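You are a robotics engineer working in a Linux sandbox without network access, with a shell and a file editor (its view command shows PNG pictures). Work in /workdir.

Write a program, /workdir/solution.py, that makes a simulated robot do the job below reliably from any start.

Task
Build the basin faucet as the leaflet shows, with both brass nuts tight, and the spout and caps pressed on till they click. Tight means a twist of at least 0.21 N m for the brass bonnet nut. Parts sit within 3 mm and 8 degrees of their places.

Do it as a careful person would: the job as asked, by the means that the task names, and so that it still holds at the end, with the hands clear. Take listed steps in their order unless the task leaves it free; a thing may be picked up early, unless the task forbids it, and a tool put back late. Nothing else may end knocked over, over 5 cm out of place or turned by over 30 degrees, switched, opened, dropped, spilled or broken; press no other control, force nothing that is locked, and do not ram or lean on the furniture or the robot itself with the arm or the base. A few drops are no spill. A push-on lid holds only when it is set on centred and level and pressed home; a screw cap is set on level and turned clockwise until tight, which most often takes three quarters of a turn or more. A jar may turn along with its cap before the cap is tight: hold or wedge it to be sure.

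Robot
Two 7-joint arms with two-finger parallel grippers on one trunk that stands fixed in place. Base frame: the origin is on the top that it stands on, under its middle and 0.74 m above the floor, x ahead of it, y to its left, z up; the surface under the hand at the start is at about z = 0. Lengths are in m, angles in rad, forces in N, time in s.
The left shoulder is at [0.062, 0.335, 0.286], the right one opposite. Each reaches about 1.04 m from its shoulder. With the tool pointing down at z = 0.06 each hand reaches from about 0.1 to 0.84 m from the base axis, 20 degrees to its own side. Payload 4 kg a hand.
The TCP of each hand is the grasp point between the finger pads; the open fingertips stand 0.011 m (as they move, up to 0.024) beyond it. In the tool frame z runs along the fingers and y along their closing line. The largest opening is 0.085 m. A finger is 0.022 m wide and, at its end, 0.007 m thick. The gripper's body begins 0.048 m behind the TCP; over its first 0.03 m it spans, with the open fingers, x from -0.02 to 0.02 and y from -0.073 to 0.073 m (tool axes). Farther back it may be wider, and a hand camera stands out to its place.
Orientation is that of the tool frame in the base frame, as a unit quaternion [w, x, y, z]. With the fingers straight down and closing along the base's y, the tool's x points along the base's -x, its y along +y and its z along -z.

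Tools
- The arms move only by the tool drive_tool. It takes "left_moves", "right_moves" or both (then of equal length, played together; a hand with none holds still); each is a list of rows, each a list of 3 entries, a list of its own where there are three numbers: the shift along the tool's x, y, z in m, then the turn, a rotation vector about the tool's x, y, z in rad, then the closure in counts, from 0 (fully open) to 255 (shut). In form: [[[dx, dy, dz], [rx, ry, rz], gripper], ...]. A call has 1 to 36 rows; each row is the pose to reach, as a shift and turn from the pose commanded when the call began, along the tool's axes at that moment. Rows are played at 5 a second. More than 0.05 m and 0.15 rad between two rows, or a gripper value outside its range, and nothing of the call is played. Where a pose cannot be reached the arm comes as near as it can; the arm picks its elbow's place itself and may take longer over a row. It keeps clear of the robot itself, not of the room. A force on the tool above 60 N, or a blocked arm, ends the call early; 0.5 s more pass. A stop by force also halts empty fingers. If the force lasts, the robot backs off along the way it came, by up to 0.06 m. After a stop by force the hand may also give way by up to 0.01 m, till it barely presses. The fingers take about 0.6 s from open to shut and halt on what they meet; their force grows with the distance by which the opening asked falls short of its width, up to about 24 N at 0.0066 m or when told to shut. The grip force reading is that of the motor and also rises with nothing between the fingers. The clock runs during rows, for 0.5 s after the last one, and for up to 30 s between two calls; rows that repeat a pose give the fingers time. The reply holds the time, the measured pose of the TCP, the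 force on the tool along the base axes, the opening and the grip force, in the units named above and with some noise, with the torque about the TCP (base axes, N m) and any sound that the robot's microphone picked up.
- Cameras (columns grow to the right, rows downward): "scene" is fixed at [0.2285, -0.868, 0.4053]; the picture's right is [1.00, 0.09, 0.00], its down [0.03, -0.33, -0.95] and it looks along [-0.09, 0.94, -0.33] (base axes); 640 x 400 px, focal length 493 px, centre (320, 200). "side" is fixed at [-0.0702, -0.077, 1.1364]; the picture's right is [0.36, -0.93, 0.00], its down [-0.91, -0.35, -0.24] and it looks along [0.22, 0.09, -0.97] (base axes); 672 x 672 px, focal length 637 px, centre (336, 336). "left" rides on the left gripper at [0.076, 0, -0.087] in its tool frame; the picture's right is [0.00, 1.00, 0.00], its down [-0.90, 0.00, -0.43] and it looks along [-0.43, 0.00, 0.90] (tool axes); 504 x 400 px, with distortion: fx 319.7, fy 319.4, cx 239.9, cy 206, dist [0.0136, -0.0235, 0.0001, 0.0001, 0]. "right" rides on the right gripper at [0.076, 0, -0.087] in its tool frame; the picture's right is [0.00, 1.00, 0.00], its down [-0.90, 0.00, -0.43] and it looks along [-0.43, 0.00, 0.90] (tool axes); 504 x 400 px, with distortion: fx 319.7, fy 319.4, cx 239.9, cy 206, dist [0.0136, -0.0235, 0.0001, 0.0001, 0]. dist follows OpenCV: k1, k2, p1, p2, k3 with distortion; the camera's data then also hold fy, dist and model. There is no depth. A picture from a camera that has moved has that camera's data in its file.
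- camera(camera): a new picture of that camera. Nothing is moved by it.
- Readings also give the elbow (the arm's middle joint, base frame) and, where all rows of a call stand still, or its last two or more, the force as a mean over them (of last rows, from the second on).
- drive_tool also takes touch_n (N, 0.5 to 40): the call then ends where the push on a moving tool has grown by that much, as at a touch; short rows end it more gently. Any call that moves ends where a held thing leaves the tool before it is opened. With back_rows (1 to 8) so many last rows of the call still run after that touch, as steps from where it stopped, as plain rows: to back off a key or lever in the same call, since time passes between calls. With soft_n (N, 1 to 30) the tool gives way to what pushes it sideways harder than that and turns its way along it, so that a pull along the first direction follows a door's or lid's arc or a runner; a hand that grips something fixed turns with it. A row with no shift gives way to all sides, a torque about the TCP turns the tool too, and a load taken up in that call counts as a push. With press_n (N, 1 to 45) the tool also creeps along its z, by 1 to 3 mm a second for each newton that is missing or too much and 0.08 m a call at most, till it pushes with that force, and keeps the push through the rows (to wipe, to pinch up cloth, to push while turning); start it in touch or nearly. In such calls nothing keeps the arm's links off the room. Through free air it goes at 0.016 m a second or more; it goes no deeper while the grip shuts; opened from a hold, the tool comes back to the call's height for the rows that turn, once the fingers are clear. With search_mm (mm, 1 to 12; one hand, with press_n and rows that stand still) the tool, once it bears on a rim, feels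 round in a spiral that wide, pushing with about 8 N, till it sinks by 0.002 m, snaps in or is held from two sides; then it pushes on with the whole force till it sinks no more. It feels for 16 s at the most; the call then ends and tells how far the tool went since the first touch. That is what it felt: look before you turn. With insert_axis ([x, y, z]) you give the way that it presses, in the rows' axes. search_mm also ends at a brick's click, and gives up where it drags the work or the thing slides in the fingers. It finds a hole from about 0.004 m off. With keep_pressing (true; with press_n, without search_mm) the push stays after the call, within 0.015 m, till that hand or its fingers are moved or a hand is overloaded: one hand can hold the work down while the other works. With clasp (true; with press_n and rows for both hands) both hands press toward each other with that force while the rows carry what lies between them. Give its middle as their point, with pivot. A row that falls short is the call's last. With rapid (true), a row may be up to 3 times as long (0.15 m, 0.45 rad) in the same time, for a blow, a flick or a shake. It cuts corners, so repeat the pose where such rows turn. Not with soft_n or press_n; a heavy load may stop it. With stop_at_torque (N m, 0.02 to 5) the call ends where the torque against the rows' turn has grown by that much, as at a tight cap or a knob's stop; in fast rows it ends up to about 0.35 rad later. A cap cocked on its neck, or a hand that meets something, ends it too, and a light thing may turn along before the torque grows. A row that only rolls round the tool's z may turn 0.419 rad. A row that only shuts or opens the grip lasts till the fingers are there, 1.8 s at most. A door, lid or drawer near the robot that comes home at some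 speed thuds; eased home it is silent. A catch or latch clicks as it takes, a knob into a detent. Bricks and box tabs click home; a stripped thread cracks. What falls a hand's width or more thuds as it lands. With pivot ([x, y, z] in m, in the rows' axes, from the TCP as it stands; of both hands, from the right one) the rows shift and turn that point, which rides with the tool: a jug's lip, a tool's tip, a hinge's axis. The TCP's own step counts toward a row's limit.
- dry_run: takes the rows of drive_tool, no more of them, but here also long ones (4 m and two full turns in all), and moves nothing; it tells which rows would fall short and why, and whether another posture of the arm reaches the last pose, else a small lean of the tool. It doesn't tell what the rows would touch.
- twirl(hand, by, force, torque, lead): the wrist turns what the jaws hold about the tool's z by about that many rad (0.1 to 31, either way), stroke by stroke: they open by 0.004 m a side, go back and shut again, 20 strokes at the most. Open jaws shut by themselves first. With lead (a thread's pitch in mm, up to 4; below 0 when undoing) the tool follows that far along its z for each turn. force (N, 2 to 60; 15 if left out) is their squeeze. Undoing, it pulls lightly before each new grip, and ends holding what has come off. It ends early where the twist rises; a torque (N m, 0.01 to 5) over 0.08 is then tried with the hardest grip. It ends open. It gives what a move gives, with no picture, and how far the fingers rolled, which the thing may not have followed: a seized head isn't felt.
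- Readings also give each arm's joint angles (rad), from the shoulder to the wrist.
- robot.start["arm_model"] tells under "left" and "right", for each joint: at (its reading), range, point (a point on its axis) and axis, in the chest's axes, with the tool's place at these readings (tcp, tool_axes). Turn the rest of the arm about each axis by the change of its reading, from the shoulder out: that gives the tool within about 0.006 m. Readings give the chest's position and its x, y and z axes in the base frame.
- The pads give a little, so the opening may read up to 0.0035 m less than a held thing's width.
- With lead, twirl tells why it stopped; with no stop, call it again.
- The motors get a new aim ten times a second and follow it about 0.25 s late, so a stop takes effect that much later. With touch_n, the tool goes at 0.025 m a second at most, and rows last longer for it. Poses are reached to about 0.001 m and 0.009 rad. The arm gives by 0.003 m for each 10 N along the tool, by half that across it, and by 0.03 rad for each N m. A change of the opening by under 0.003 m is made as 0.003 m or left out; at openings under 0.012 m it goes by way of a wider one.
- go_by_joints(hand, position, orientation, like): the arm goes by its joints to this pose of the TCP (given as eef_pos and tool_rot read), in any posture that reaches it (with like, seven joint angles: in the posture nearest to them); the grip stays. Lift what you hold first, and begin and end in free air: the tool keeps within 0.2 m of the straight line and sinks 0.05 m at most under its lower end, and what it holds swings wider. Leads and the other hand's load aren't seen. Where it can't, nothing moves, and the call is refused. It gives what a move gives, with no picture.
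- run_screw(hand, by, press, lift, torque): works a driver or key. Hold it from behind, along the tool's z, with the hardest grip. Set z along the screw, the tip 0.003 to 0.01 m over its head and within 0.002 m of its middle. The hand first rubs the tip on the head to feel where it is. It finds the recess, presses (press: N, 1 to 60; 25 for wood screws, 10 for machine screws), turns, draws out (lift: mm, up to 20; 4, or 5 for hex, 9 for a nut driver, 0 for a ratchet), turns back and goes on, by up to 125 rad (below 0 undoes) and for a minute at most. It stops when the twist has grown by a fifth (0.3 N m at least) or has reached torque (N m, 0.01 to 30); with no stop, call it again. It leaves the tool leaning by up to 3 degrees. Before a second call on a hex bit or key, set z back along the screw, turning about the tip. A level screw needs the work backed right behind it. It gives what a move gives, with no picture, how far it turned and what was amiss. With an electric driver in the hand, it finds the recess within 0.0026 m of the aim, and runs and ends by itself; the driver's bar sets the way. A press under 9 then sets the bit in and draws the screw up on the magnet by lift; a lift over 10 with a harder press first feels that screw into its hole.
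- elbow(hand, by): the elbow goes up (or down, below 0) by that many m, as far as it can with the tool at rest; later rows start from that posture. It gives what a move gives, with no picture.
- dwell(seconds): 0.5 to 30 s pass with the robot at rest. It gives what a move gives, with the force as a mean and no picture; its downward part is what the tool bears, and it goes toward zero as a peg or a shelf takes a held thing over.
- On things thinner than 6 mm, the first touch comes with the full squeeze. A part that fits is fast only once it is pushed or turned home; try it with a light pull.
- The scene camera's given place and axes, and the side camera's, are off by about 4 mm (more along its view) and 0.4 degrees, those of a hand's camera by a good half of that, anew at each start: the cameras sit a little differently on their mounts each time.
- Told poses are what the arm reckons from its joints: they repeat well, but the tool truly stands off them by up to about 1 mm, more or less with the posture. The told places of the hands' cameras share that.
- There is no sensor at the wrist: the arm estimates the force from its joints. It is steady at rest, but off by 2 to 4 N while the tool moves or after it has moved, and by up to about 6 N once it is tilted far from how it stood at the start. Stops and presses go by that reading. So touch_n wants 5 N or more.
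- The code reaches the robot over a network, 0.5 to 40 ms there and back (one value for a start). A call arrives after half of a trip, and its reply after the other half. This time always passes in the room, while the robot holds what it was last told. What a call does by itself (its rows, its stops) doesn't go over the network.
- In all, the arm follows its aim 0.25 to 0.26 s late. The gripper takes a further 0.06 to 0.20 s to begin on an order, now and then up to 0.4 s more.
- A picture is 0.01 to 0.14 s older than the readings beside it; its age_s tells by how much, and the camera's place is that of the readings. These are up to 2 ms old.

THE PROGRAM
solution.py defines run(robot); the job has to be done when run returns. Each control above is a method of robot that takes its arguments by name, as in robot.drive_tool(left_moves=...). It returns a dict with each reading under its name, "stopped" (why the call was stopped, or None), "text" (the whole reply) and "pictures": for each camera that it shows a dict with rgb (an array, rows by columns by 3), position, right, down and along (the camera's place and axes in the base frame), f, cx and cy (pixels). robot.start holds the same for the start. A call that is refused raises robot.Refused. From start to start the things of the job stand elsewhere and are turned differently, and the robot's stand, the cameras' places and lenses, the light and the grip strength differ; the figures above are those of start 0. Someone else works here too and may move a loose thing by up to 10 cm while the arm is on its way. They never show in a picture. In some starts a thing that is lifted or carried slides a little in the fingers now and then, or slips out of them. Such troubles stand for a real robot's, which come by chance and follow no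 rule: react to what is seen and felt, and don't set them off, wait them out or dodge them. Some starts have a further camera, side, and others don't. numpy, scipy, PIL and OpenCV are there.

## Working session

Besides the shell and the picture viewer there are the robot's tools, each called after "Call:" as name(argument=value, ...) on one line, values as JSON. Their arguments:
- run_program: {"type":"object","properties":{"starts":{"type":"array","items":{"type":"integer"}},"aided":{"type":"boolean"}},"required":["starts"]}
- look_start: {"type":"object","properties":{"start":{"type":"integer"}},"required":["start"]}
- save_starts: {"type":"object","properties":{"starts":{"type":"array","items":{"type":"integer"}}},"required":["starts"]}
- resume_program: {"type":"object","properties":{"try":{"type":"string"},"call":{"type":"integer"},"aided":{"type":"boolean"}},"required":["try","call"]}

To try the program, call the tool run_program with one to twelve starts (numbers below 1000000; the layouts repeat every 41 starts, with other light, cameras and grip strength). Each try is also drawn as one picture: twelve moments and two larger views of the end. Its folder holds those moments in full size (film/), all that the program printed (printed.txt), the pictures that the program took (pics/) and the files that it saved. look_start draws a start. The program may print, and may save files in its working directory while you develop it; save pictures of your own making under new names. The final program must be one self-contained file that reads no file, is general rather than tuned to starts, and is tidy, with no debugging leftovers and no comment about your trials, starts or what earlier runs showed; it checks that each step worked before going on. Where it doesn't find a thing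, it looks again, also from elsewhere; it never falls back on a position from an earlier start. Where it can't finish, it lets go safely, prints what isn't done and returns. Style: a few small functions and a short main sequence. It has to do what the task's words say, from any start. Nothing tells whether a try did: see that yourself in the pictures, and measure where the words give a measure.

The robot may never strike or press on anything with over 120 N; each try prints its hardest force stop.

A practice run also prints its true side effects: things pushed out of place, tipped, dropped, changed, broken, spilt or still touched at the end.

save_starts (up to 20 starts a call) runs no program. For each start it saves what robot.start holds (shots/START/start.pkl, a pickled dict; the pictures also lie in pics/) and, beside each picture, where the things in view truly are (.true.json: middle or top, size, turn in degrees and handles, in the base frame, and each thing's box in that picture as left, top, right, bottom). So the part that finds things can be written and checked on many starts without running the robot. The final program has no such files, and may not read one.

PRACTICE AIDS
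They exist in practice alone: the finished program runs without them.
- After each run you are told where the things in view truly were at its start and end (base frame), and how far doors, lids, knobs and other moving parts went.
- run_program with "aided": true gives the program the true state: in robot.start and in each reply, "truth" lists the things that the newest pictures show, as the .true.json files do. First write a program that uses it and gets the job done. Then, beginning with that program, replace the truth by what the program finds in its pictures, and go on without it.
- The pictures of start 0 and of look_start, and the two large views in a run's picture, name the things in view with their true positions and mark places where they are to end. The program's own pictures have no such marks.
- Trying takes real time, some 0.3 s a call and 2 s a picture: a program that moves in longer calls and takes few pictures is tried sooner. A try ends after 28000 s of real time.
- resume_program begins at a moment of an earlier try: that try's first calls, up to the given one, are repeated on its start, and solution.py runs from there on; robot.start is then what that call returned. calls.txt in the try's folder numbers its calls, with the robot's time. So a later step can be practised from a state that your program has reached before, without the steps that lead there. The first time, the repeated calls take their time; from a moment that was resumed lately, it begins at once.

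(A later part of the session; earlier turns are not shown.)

```bash
cd /workdir && ls && ls src dev && wc -l src/*.py
```

```text
dev
out
pics
runs
shots
solution.py
src
start0
tools
dev:
data.py
e1.py
e2.py
e3.py
e4.py
e5.py
e6.py
e7.py
e8.py
fitdim.py
lib0.py
lib1.py
m1.py
m2.py
m3.py
m4.py
m5.py
measure.py
o1.py
o2.py
o3.py
o4.py
o5.py
p1.py
p2.py
p3.py
p4.py
p5.py
p6.py
p7.py
p8.py
p9.py
stub.py

src:
a_geometry.py
b_things.py
c_arm.py
d_vision.py
e_finding.py
f_planning.py
g_bench.py
h_job.py
  183 src/a_geometry.py
  108 src/b_things.py
  111 src/c_arm.py
  206 src/d_vision.py
  162 src/e_finding.py
  116 src/f_planning.py
   77 src/g_bench.py
  226 src/h_job.py
 1189 total
```

```bash
cd /workdir && cat src/a_geometry.py src/b_things.py
```

```text
"""Builds the basin faucet as its leaflet shows.

The hand cameras find the faucet body and its parts by matching solid models to edges and
colours. Each part is looked at before the grasp, in the fingers, and in its place.
"""
import contextlib
import copy
import functools
import itertools
from dataclasses import dataclass, replace

import cv2
import numpy as np
from scipy.optimize import linear_sum_assignment
from scipy.spatial.transform import Rotation

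MM = 0.001
X, Y, Z = np.eye(3)


class Trouble(Exception):
    """A step did not work."""


# ---------------------------------------------------------------- poses (4 x 4 matrices)

def pose(place=(0, 0, 0), turn=(0, 0, 0)):
    T = np.eye(4)
    T[:3, :3] = cv2.Rodrigues(np.asarray(turn, float))[0]
    T[:3, 3] = place
    return T


def poses(places, turns):
    T = np.tile(np.eye(4), (len(places), 1, 1))
    T[:, :3, :3], T[:, :3, 3] = Rotation.from_rotvec(turns).as_matrix(), places
    return T


def pose_of_axes(place, *axes):
    T = pose(place)
    T[:3, :3] = Rotation.from_matrix(np.column_stack(axes)).as_matrix()
    return T


def inverse(T):
    return np.linalg.inv(T)


def carry(T, points):
    return points @ T[:3, :3].T + T[:3, 3]


def shifted(T, by):
    return pose(by) @ T


def nudged(T, change):
    """T shifted by change[:3] and turned about its own origin by change[3:], in outer axes."""
    return pose(T[:3, 3] + change[:3], change[3:]) @ shifted(T, -T[:3, 3])


def turn_of(T):
    return Rotation.from_matrix(T[:3, :3]).as_rotvec()


def unit(v):
    return v / np.maximum(np.linalg.norm(v, axis=-1, keepdims=True), 1e-12)


def bearing(v):
    return np.arctan2(v[1], v[0])


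def angle_between(a, b):
    return np.arccos(np.clip(unit(a) @ unit(b), -1, 1))


def wrapped(angle, period=2 * np.pi):
    return (angle + period / 2) % period - period / 2


def apart(a, b):
    """Level distance between two poses."""
    return np.linalg.norm(a[:2, 3] - b[:2, 3])


# ---------------------------------------------------------------- solid models (given in mm)

def line_points(a, b, step):
    n = int(np.clip(np.linalg.norm(b - a) / step, 1, 40))
    return a + (b - a) * ((np.arange(n) + 0.5) / n)[:, None], np.tile(unit(b - a), (n, 1))


def ring_points(radius, height, step):
    a = np.linspace(0, 2 * np.pi, int(np.clip(2 * np.pi * radius / step, 8, 64)), endpoint=False)
    return (np.column_stack([radius * np.cos(a), radius * np.sin(a), np.full_like(a, height)]),
            np.column_stack([-np.sin(a), np.cos(a), 0 * a]))


class Turned:
    """A solid of revolution with (radius, height) corners, from its foot up."""

    def __init__(self, paint, corners, bore=0.0, place=(0, 0, 0), turn=(0, 0, 0)):
        self.paint, self.bore = paint, bore * MM
        self.corners = np.array(corners) * MM
        self.frame = pose(np.array(place) * MM, turn)

    def holds(self, p, slack):
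        r, (radii, heights) = np.hypot(p[..., 0], p[..., 1]), self.corners.T
        return ((p[..., 2] > heights[0] - slack) & (p[..., 2] < heights[-1] + slack)
                & (r < np.interp(p[..., 2], heights, radii) + slack) & (r > self.bore - slack * (self.bore > 0)))

    def edges(self, eye, step):
        lines = [ring_points(r, z, step) for r, z in self.corners]
        if self.bore:
            lines += [ring_points(self.bore, z, step) for z in self.corners[[0, -1], 1]]
        for (r0, z0), (r1, z1) in zip(self.corners, self.corners[1:]):
            grazing = (r0 + (eye[2] - z0) * (r1 - r0) / (z1 - z0)) / (np.hypot(*eye[:2]) + 1e-9)
            if abs(grazing) < 1 and z1 - z0 > step:
                for a in bearing(eye) + np.array([-1, 1]) * np.arccos(grazing):
                    out = np.array([np.cos(a), np.sin(a), 0])
                    lines.append(line_points(r0 * out + z0 * Z, r1 * out + z1 * Z, step))
        return lines

    def skin(self, step):
        path = np.vstack([[self.bore, self.corners[0, 1]], self.corners, [self.bore, self.corners[-1, 1]]])
        for a, b in zip(path, path[1:]):
            for (r, z), (dr, dz) in zip(*line_points(a, b, step)):
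                points, ways = ring_points(r, z, step)
                yield points, np.cross(ways, Z) * dz - Z * dr


class Block:
    """A box of the given length and width, between two heights."""

    def __init__(self, paint, length, width, foot, top, place=(0, 0)):
        self.paint = paint
        self.half = np.array([length, width, top - foot]) * MM / 2
        self.frame = pose(np.array([*place, (foot + top) / 2]) * MM)
        self.vertices = np.array(list(itertools.product((-1, 1), repeat=3))) * self.half

    def holds(self, p, slack):
        return (np.abs(p) < self.half + slack).all(axis=-1)

    def edges(self, eye, step):
        return [line_points(a, b, step) for a, b in itertools.combinations(self.vertices, 2) if (a != b).sum() == 1]

    def skin(self, step):
        grids = [line_points(np.array([-h]), np.array([h]), step)[0][:, 0] for h in self.half]
        for k, sign in itertools.product(range(3), (-1, 1)):
            face = np.meshgrid(*grids[:k], sign * self.half[k], *grids[k + 1:])
            yield np.stack(face, axis=-1).reshape(-1, 3), np.tile(sign * np.eye(3)[k], (face[0].size, 1))


def placed(shape, T):
    solids = [copy.copy(s) for s in shape]
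    for s in solids:
        s.frame = T @ s.frame
    return solids


def inside(shape, points, slack=0.0):
    return np.any([s.holds(carry(inverse(s.frame), points), slack) for s in shape], axis=0)


def in_sight(shape, points, eye):
    along = np.geomspace(0.7 * MM, 0.12, 26)[:, None, None]
    return ~inside(shape, points + along * unit(eye - points), -0.15 * MM).any(axis=0)


def edges_of(shape, eye, step):
    """Points on the edges of a shape as seen from eye, and the edges' directions there."""
    lines = [(carry(s.frame, points), ways @ s.frame[:3, :3].T)
             for s in shape for points, ways in s.edges(carry(inverse(s.frame), eye), step)]
    return map(np.vstack, zip(*lines))


def skin_of(shape, step):
    """Points all over a shape, with their normals and paints."""
    patches = [(carry(s.frame, points), normals @ s.frame[:3, :3].T, [s.paint] * len(points))
               for s in shape for points, normals in s.skin(step)]
    return map(np.concatenate, zip(*patches))


# ---------------------------------------------------------------- the things (in mm)

HOT, COLD, POST, TUBE = (0, -80), (0, 80), (0, 0), (-38.5, 0)  # on the body, whose x points to the front
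DOTS = [Turned(paint, [(7, 30), (7, 30.3)], 0, (-37, y, 0)) for paint, (_, y) in (("red", HOT), ("blue", COLD))]
BODY = [Block("black", 106.4, 259.5, 0, 17.5, (-8.4, 0)), Block("chrome", 80.2, 222.3, 17.5, 30, (-8.8, 0)),
        Turned("brass", [(8.35, 30), (8.35, 67.3), (7.5, 69)]),
        Turned("chrome", [(5.5, 30), (5.5, 52.7)], 3.65, (*TUBE, 0)),
        *(Turned("brass", [(12.45, 30), (12.45, 56)], 10.7, (*valve, 0)) for valve in (HOT, COLD)), *DOTS]
SIDEWAYS = [(0, np.pi / 2, 0), (0, -np.pi / 2, 0), (np.pi / 2, 0, 0), (-np.pi / 2, 0, 0)]
ROUND, SQUARE, DIAGONAL = range(0, 360, 15), range(0, 360, 90), range(45, 360, 90)


@dataclass(eq=False)
class Kind:
    """A kind of part: how it looks, how it is held, and how it goes onto the body."""
    name: str
    shape: list
    width: float = 0  # between the pads
    tips: float = 0  # height of the fingertips over its foot
    entry: float = 0  # height of its foot where it begins to go in,
    release: float = 0  # where it is let go,
    home: float = 0  # and where it ends
    slant: float = 24  # most degrees between its axis and the fingers as it goes in
    spins: range = ROUND  # degrees about its axis at which the pads hold it
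    squeeze: float = 0  # opening asked to hold it


def cartridge(paint):
    shape = [Turned(paint, [(9.6, 0), (9.6, 18)]), Turned("brass", [(12.3, 18), (12.3, 21.5)]),
             Turned(paint, [(7.8, 21.5), (7.8, 32)]), Block("brass", 7.9, 7.9, 32, 54),
             Turned("brass", [(2.9, 54), (2.9, 62)])]
    return Kind(paint + " cartridge", shape, 7.9, 36, 56, 38, 38, slant=8, spins=SQUARE)


def cap(paint):
    shape = [Turned("chrome", [(10.45, 0), (10.45, 9.8)]), Turned(paint, [(10.45, 9.8), (8.6, 13)])]
    return Kind(paint + " cap", shape, 20.9, 3, 100, 92, 92)


SEAT = Kind("seat", [Turned("black", [(9.5, 0), (9.5, 8)], 3.7)], 19, 4.5, 56, 53, 30, slant=8, squeeze=17.2)
CARTRIDGES, CAPS = [cartridge("red"), cartridge("blue")], [cap("red"), cap("blue")]
NUT = Kind("nut", [Turned("brass", [(16.45, 0), (16.45, 16.4), (15, 18)], 8.4)], 32.9, 5, 100, 50, 46)
COVER = Kind("cover", [Turned("chrome", [(22.8, 0), (22.8, 9.1), (20.9, 12.3), (20.9, 33.3), (13.85, 42)], 8.75)],
             41.8, 14, 100, 30, 30)
BUSHING = Kind("bushing", [Turned("white", [(13, 0), (13, 10)], 9)], 26, 3, 69, 30, 30)
COLLAR = Kind("collar", [Turned("chrome", [(22, 0), (22, 9), (16.1, 14)], 9.1)], 44, 3, 69, 30, 30)
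SPOUT = Kind("spout", [Turned("chrome", [(15, 0), (14.1, 80), (10.6, 83.7)]),
                       Turned("chrome", [(8.45, 13), (8.45, 100)], 0, (0, 0, 72.6), (0, 1.6, 0)),
                       Turned("chrome", [(11.3, 48.7), (11.3, 59.7), (8.45, 60), (8.45, 72)], 0, (102, 0, 0))],
             29.4, 22, 69, 48, 44, slant=56)
SPOUT_TOP = replace(SPOUT, tips=54, spins=range(0, 360, 180))
HANDLE = Kind("handle", [Turned("chrome", [(9.9, 0), (9.9, 20)], 5),
                         *(Turned(paint, corners, 0, (0, 0, 12), turn) for turn in SIDEWAYS for paint, corners in (
                             ("chrome", [(3.1, 9.9), (3.1, 20)]),
                             ("white", [(3.6, 20), (5.2, 22), (5.2, 27.5), (3.6, 29.5)])))],
              30.5, 3, 100, 72, 72, slant=16, spins=DIAGONAL)
ROD = Kind("rod", [Turned("chrome", [(2.45, 0), (2.45, 96.4)]),
                   Turned("chrome", [(4, 96.4), (7.05, 99.6), (7.05, 110.7), (4.85, 113)])],
           14.1, 97, 52.7, 30, 30, slant=16)
RACK = Kind("rack", [Block("brass", 180, 45, 0, 10, (60, 0)), Turned("brass", [(7, 10), (7, 30)]),  # holds the rod
                     *(Turned("black", [(10.5, 10), (10.5, 10.3)], 0, (x, 0, 0)) for x in (60, 120))])
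STAND = Kind("stand", [Block("brass", 140, 51, 0, 8.7), Block("brass", 16, 16, 8.7, 71, (-21, 0)),
                       Turned("brass", [(7.2, 8.7), (7.2, 30.6)], 0, (48, 0, 0))])
STEPS = [*((kind, valve) for kinds in ([SEAT] * 2, CARTRIDGES, [NUT] * 2, [COVER] * 2)
           for kind, valve in zip(kinds, (HOT, COLD))),
         (BUSHING, POST), (COLLAR, POST), (SPOUT, POST), (HANDLE, HOT), (HANDLE, COLD),
         *zip(CAPS, (HOT, COLD)), (ROD, TUBE)]


@dataclass(eq=False)
class Part:
    kind: Kind
    pose: np.ndarray
    mark: float = 0  # how well it fits the pictures

    @property
    def solids(self):
        return placed(self.kind.shape, self.pose)


POLE = [Turned("", [(50, 0), (50, 150)]), Turned("", [(25, 150), (25, 1200)], 0, (-20, -10, 0))]
FULL_OPENING = 0.0852
HAND = [Block("", 42, 90, -80, -48), Turned("", [(46, -290), (46, -80)]), Block("", 40, 40, -107, -67, (76, 0)),
        Block("", 50, 100, -165, -115, (55, 0)), Block("", 25, 40, -105, -70, (-58, 0))]


def fingertip(opening):
    """How far the fingertips stand beyond the TCP."""
    return np.interp(opening / MM, [11.2, 25.2, 45.2, 65.2, 85.2], [24.45, 24.05, 21.95, 17.8, 11]) * MM


def fingers(opening):
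    w, tip = opening / MM / 2, fingertip(opening) / MM
    return [Block("", length, outer - inner, foot, top, (0, side * (inner + outer) / 2))
            for side in (-1, 1) for length, inner, outer, foot, top in (
                (22, w, w + 7, tip - 37.5, tip), (15, w + 7, w + 10, tip - 45, tip - 8),
                (15, w + 10, w + 14, tip - 45, tip - 24), (27, w + 2, w + 28, tip - 70, tip - 43),
                (27, w + 10, 58 + w / 2.8, -66, tip - 58))]


def pad_marks(opening):
    """The light face and the far edge of each pad, which a hand's camera always sees."""
    w, tip = opening / MM / 2, fingertip(opening) / MM
    return [mark for side in (-1, 1) for mark in (
        Block("chrome", 0.01, 5.1, tip - 37.3, tip - 3.4, (10.95, side * (w + 4.12))),
        Block("black", 0.01, 0.01, tip - 34, tip - 6, (-10.95, side * (w + 0.09))))]
```

```bash
cd /workdir && cat src/c_arm.py
```

```text
# ---------------------------------------------------------------- arms

class Arm:
    """One arm with its gripper and its camera."""

    def __init__(self, robot, side):
        self.robot, self.side, self.closure = robot, side, 0
        self.load = None  # the part in the fingers, with its pose in the tool frame
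        start, model = robot.start, robot.start["arm_model"][side]
        chest = pose_of_axes(start["chest position"], *start["chest axes"])
        self.at, self.limits = np.array(model["at"]), np.array(model["range"])
        self.pivots = carry(chest, np.array(model["point"]))
        self.axes = unit(np.array(model["axis"])) @ chest[:3, :3].T
        self.tool_at = chest @ pose_of_axes(model["tcp"], *model["tool_axes"])
        self.upright, joints = self.chain(np.zeros(7))
        self.shoulder = np.array([*joints[0, :2], joints[1, 2]])
        self.lengths = np.diff([*joints[1::2, 2], self.upright[2, 3]])
        self.signs = np.array([np.sign((turn_of(self.chain(step)[0] @ inverse(self.upright))).sum())
                               for step in 0.1 * np.eye(7)])
        self.mirror = np.array([1, np.sign(self.shoulder[1]), 1])
        self.rest = self.chain(np.array([-0.15 * self.mirror[1], -0.1, 0, 0.7, 0, 1.1, 0]) * self.signs)[0]
        self.foot = [Turned("", [(50, 0), (50, 350)], 0, self.shoulder * (1, 1, 0) / MM)]
        self.read(start)
        self.told_mount = inverse(self.tool) @ camera_pose(start["pictures"][side])
        self.mount, self.table_tint = self.told_mount, np.array([-0.14, -0.19, 4.9], np.float32)

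    def read(self, reply):
        w, x, y, z = reply[self.side + "_tool_rot"]
        self.tool = pose(reply[self.side + "_eef_pos"], Rotation.from_quat([x, y, z, w]).as_rotvec())
        self.angles = np.array(reply[self.side + "_joint angles"])
        self.opening = reply[self.side + "_opening"]
        return reply

    def chain(self, angles):
        """The tool's pose and the places of the joints."""
        T, joints = np.eye(4), []
        for pivot, axis, angle in zip(self.pivots, self.axes, angles - self.at):
            joints.append(carry(T, pivot))
            T = T @ pose(pivot, axis * angle) @ pose(-pivot)
        return T @ self.tool_at, np.array(joints)

    def posture(self, tool):
        """Joint angles with the elbow on top that give this pose, or None."""
        upper, lower, hand = self.lengths
        wrist = tool[:3, 3] - hand * tool[:3, 2] - self.shoulder
        aside = self.upright[1, 3] - self.shoulder[1]
        out = np.sqrt(max(wrist[:2] @ wrist[:2] - aside ** 2, 1e-6))
        cosine = (out ** 2 + wrist[2] ** 2 - upper ** 2 - lower ** 2) / (2 * upper * lower)
        if abs(cosine) > 0.98:
            return None
        heading, bend = bearing(wrist) - np.arctan2(aside, out), np.arccos(cosine)
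        lean = np.arctan2(out, wrist[2]) - np.arctan2(lower * np.sin(bend), upper + lower * np.cos(bend))
        R = (inverse(pose(turn=heading * Z) @ pose(turn=(lean + bend) * Y)) @ tool)[:3, :3] @ self.upright[:3, :3].T
        roll, pitch, spin = bearing(R[:, 2]), np.arccos(np.clip(R[2, 2], -1, 1)), np.arctan2(R[2, 1], -R[2, 0])
        if abs(roll) > 2:
            roll, pitch, spin = roll + np.pi, -pitch, spin + np.pi
        angles = wrapped(np.array([heading, lean, 0, bend, roll, pitch, spin])) * self.signs
        return angles if self.leeway(angles) > 0.04 else None

    def leeway(self, angles):
        return np.minimum(angles - self.limits[:, 0], self.limits[:, 1] - angles).min()

    def swing(self, tool, angles):
        """Goes to a pose by the joints."""
        x, y, z, w = Rotation.from_matrix(tool[:3, :3]).as_quat()
        self.read(self.robot.go_by_joints(hand=self.side, position=tool[:3, 3].tolist(),
                                          orientation=[w, x, y, z], like=angles.tolist()))

    def drive(self, rows, **options):
        return self.read(self.robot.drive_tool(**{self.side + "_moves": rows}, **options))

    def move(self, tool, step=0.03, **options):
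        """Goes straight to a pose, by so many m a row."""
        change = inverse(self.tool) @ tool
        shift, turn = change[:3, 3], turn_of(change)
        count = min(int(max(np.linalg.norm(shift) / step, np.linalg.norm(turn) / 0.12)) + 1, 36)
        return self.drive([[(shift * k).tolist(), (turn * k).tolist(), self.closure]
                           for k in np.arange(1, count + 1) / count], **options)

    def stay(self, rows, **options):
        return self.drive([[[0, 0, 0], [0, 0, 0], self.closure]] * rows, **options)

    def reach(self, tool, **options):
        """Goes straight to a pose, and makes sure that it got there."""
        self.move(tool, **options)
        if np.linalg.norm((self.tool - tool)[:3, 3]) > 3 * MM:
            raise Trouble(f"the {self.side} hand stopped short")

    def press(self, force, rows, **options):
        """Pushes straight down; tells whether that made a click."""
        reply = self.stay(rows, press_n=force, insert_axis=(-self.tool[2, :3]).tolist(), **options)
        return "snap" in reply["text"] or "click" in reply["text"]

    def set_fingers(self, opening):
        closure, self.closure = self.closure, int(np.clip(round((FULL_OPENING - opening) * 3000), 0, 255))
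        if closure != self.closure:
            self.stay(1)
            self.stay(2)

    def look(self):
        self.read(self.robot.dwell(seconds=0.5))
        picture = self.robot.camera(camera=self.side)["pictures"][self.side]
        return View(picture, camera_pose(picture) @ inverse(self.told_mount), self)

    def aimed(self, eye, target, right):
        """The pose of the tool in which its camera looks from eye at target."""
        along = unit(np.subtract(target, eye))
        down = unit(np.cross(along, right))
        return pose_of_axes(eye, np.cross(down, along), down, along) @ inverse(self.mount)
```

```bash
cd /workdir && cat src/d_vision.py
```

```text
# ---------------------------------------------------------------- pictures

PAINTS = ["table", "chrome", "mirror", "black", "white", "red", "blue", "brass"]
GROUNDS = {"table": 1, "brass": 0.8, "black": 0.7, "chrome": 0.6}  # what a thing may be seen against; wood counts as brass


def camera_pose(picture):
    return pose_of_axes(picture["position"], picture["right"], picture["down"], picture["along"])


def ramp(value, zero, one):
    return np.clip((value - zero) / (one - zero), 0, 1)


def tints(rgb):
    """Redness, blueness and lightness of each pixel."""
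    r, g, b = cv2.split(np.log(cv2.GaussianBlur(rgb.astype(np.float32), (0, 0), 0.45) + 10))
    return np.dstack([r - g, b - g, (r + g + b) / 3])


def paint_shares(tint, glare):
    """How well each pixel fits each of PAINTS, from its tints measured against the table's."""
    red, blue, light = cv2.split(tint)
    table = ramp(np.hypot(red, blue), 0.1, 0.055) * ramp(light, -1.1, -0.8)
    grey = ramp(red, 0.05, 0.09) * ramp(red, 0.33, 0.25) * ramp(abs(blue - 0.07), 0.22, 0.13)
    reddish = ramp(red + 0.7 * np.minimum(blue, 0), 0.25, 0.4)
    brass = np.maximum(ramp(blue, -0.08, -0.22), ramp(red, 0.27, 0.35) * ramp(blue, 0, -0.07)) * (1 - reddish)
    black = ramp(light, -0.4, -0.7) * ramp(np.hypot(red - 0.2, blue), 0.45, 0.3)
    return np.dstack([table, grey, np.maximum(grey, table), black, grey * ramp(light, 0, 0.2), reddish,
                      ramp(blue - red, 0.04, 0.2) * ramp(blue, 0.08, 0.16), np.maximum(brass, 0.8 * glare)])


def edge_field(rgb):
    """The cosine and sine of twice the direction of the edge at each pixel, by its strength."""
    image = cv2.GaussianBlur(rgb.astype(np.float32), (0, 0), 0.7)
    dx, dy = (cv2.Sobel(image, -1, *order, scale=1 / 8) for order in ((1, 0), (0, 1)))
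    field = np.dstack([(dx * dx - dy * dy).sum(axis=2), (2 * dx * dy).sum(axis=2)])
    energy = (dx * dx + dy * dy).sum(axis=2, keepdims=True)
    return field / (energy + 0.6 * cv2.GaussianBlur(energy, (0, 0), 2.5)[..., None] + 20)


class View:
    """A picture from a hand's camera, with its paints and edges."""

    def __init__(self, picture, tool, arm):
        self.arm, self.tool, self.opening = arm, tool, arm.opening
        self.lens = np.array([[picture["f"], 0, picture["cx"]],
                              [0, picture.get("fy", picture["f"]), picture["cy"]], [0, 0, 1]])
        self.size = picture["rgb"].shape[1::-1]
        maps = cv2.initUndistortRectifyMap(self.lens, np.array(picture.get("dist", [0] * 5), float), None,
                                           self.lens, self.size, cv2.CV_32FC1)
        self.rgb = cv2.remap(picture["rgb"], *maps, cv2.INTER_CUBIC, borderMode=cv2.BORDER_REPLICATE)
        tint = tints(self.rgb)
        green = (tint[..., :2] < -0.05).all(axis=2) & (tint[..., 2] > 4)
        if green.mean() > 0.04:
            arm.table_tint = np.median(tint[green], axis=0)
        self.paints = (paint_shares(tint - arm.table_tint, ramp(self.rgb[..., 0] / 255, 0.92, 0.98)) * 255).astype(np.uint8)
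        self.edges = edge_field(self.rgb).astype(np.float16)
        self.clear = ~self.silhouette(placed(fingers(self.opening), tool), 5)
        self.clear[[0, 1, -2, -1]] = self.clear[:, [0, 1, -2, -1]] = False

    @property
    def camera(self):
        return self.tool @ self.arm.mount

    def pixels(self, points):
        p = carry(inverse(self.camera), points) @ self.lens.T
        return p[..., :2] / np.maximum(p[..., 2:], 1e-3)

    def cells(self, points):
        """Rows and columns of the points in the picture, or of its nearest border."""
        pixels = np.rint(np.clip(self.pixels(points), 0, np.subtract(self.size, 1))).astype(int)
        return pixels[..., 1], pixels[..., 0]

    def silhouette(self, shape, grow):
        mask = np.zeros(self.size[::-1], np.uint8)
        for solid in shape:
            pixels = self.pixels(next(edges_of([solid], self.camera[:3, 3], 2 * MM)))
            cv2.fillConvexPoly(mask, cv2.convexHull(np.rint(pixels.clip(-4000, 4000)).astype(np.int32)), 1)
        return cv2.dilate(mask, np.ones((2 * grow + 1,) * 2, np.uint8)) > 0

    def edge_gaps(self, pixels, normals, reach):
        """How far the likeliest edge lies from each pixel along its normal, and its worth."""
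        steps = np.arange(-reach - 1, reach + 1.1, 0.25)
        line = (pixels[:, None] + steps[:, None] * normals[:, None]).astype(np.float32)
        image = cv2.GaussianBlur(self.rgb.astype(np.float32), (0, 0), 0.6)
        profile = cv2.remap(image, line, None, cv2.INTER_CUBIC, borderMode=cv2.BORDER_REPLICATE)
        slope = np.linalg.norm(profile[:, 4:] - profile[:, :-4], axis=2)
        before, at, after, steps = slope[:, :-2], slope[:, 1:-1], slope[:, 2:], steps[3:-3]
        liking = np.sqrt(at) * np.exp(-(steps / reach) ** 2) * (at >= before) * (at >= after)
        best = np.arange(len(pixels)), liking.argmax(axis=1)
        gaps = steps[best[1]] + 0.125 * ((before - after) / np.minimum(before - 2 * at + after, -1e-6))[best]
        return gaps, (liking[best] > 0) * at[best] ** 2 / (at[best] ** 2 + 100)


# ---------------------------------------------------------------- matching models to pictures

class Sight:
    """What should show of a shape in one view: edges, paints, and the table around it."""

    def __init__(self, view, shape, screens=(), held=False):
        self.view, eye = view, view.camera[:3, 3]
        pixel = np.linalg.norm(shape[0].frame[:3, 3] - eye) / view.lens[0, 0]
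        self.screens = [*shape, *screens, *(placed(fingers(view.opening), view.tool) if held else [])]
        self.held = held
        points, ways = edges_of(shape, eye, max(1.5 * pixel, 1.2 * MM))
        seen = self.showing(points)
        self.rim, ways = points[seen], ways[seen]
        self.normals = unit(view.pixels(self.rim + 1e-4 * ways) - view.pixels(self.rim)) @ [[0, 1], [-1, 0]]
        step = max(1.5 * pixel, 2 * MM, np.ptp(points, axis=0).max() / 30)
        skin, normals, paints = skin_of(shape, step)
        facing = (normals * unit(eye - skin)).sum(axis=1)
        seen = facing > 0.15
        self.share = view.clear[view.cells(skin[seen])].mean()
        seen[seen] = self.showing(skin[seen])
        mirrors_table = (2 * facing * normals[:, 2] - unit(eye - skin)[:, 2] < 0.1) & (paints == "chrome")
        self.skin, weights = skin[seen], (facing * np.where(mirrors_table, 0.2, 1))[seen]
        self.paints = [PAINTS.index(paint) for paint in np.where(mirrors_table, "mirror", paints)[seen]]
        self.weights = weights[:, None] * (paints[seen, None] == np.unique(paints))
        out = unit(np.cross(ways, eye - self.rim)) * (2 * MM + 2 * pixel)
        around = np.vstack([self.rim[::2] + out[::2], self.rim[::2] - out[::2]])
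        self.grounds = np.array([GROUNDS.get(paint, 0) * (paint not in paints) for paint in PAINTS]) / 255
        self.around = around[(view.clear & ~view.silhouette(shape, 1))[view.cells(around)]]

    def showing(self, points):
        rows, columns = self.view.cells(points)
        seen = (rows < self.view.size[1] - 2) if self.held else self.view.clear[rows, columns]
        seen[seen] = in_sight(self.screens, points[seen], self.view.camera[:3, 3])
        return seen

    def rate(self, moves):
        """How well edges, paints and surroundings fit after each of the moves (poses)."""
        def cells(points):
            return self.view.cells(points @ moves[:, :3, :3].transpose(0, 2, 1) + moves[:, None, :3, 3])
        nx, ny = self.normals.T
        edges = self.view.edges[cells(self.rim)] * np.column_stack([nx * nx - ny * ny, 2 * nx * ny])
        areas = self.weights.sum(axis=0) + 0.5
        paints = self.view.paints[(*cells(self.skin), self.paints)] @ self.weights / 255 / areas
        paints = np.exp(np.log(paints + 0.01) @ np.sqrt(areas) / np.sqrt(areas).sum())
        around = (self.view.paints[cells(self.around)] * self.grounds).max(axis=2).sum(axis=1)
        return np.column_stack([edges.sum(axis=(1, 2)) / (len(self.rim) + 1), paints, around / (len(self.around) + 0.5)])


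def adjust(sights, moves, count, reaches=(4, 3, 2, 1.5, 1.5)):
    """The amounts, each likely within 1, whose moves(amounts) lay each sight's edges on the picture's."""
    amounts = np.zeros(count)
    for reach in reaches:
        weight, pull = np.eye(count), -amounts
        for sight, now, *tries in zip(sights, *(moves(amounts + d) for d in [0, *np.eye(count) / 100])):
            if len(sight.rim):
                pixels = sight.view.pixels(carry(now, sight.rim))
                gaps, worth = sight.view.edge_gaps(pixels, sight.normals, reach)
                slopes = 100 * np.array([((sight.view.pixels(carry(move, sight.rim)) - pixels) * sight.normals)
                                         .sum(axis=1) for move in tries])
                worth = worth / (1 + (gaps / (0.35 * reach)) ** 2) ** 2
                weight, pull = weight + slopes * worth @ slopes.T, pull + slopes * worth @ gaps
        amounts = amounts + np.linalg.solve(weight, pull)
    return amounts


def play(shift, turn, axes=np.eye(4)):
    """Likely errors of a pose along (mm) and about (degrees) three axes, one to a row."""
    return np.diag([*np.multiply(shift, MM), *np.radians(turn)]) @ np.kron(np.eye(2), axes[:3, :3].T)


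def refine(views, shape, T, slack, reaches=(4, 3, 2, 1.5, 1.5), **sight):
    """The pose near T at which a shape's edges fit best."""
    sights = [Sight(view, placed(shape, T), **sight) for view in views]
    amounts = adjust(sights, lambda a: [nudged(T, a @ slack) @ inverse(T)] * len(sights), 6, reaches)
    return nudged(T, amounts @ slack)


def calibrate_on_fingers(arm, views):
    """Shifts the camera on its mount till the pads show where they are."""
    across = np.arange(-7.8, 7.9, 0.6) * MM
    shifts = np.array(list(itertools.product(across, across, np.arange(-11, 11.1) * MM)))
    moves, fit = poses(shifts, 0 * shifts), 0
    for view in {round(view.opening, 2): view for view in views}.values():
        sight = Sight(view, placed(pad_marks(view.opening), view.tool), held=True)
        fit += np.hstack([sight.rate(view.tool @ some @ inverse(view.tool))[:, 0] for some in np.array_split(moves, 30)])
    arm.mount = inverse(moves[fit.argmax()]) @ arm.mount
    return fit.max()


def calibrate(arms, views, body):
    """Fits both cameras' mounts and the body's pose to the pads and the body in all views."""
    pads = [Sight(view, placed(pad_marks(view.opening), view.tool), held=True) for view in views]
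    bodies = [Sight(view, placed(BODY, body)) for view in views]
    slack = {arm: play((2,) * 3, (0.3,) * 3) for arm in arms}
    lay = play((5, 5, 0.3), (0.02, 0.02, 1))

    def fitted(amounts):
        mounts = {arm: arm.mount @ nudged(np.eye(4), a @ slack[arm]) for arm, a in zip(arms, amounts.reshape(3, 6))}
        return mounts, nudged(body, amounts[12:] @ lay)

    def moves(amounts):
        mounts, found = fitted(amounts)
        seeming = [view.camera @ inverse(view.tool @ mounts[view.arm]) for view in views]
        return seeming + [move @ found @ inverse(body) for move in seeming]

    mounts, found = fitted(adjust(pads + bodies, moves, 18, (4, 4, 3, 3, 2, 2, 1.5, 1.5)))
    for arm in arms:
        arm.mount = mounts[arm]
    return found
```

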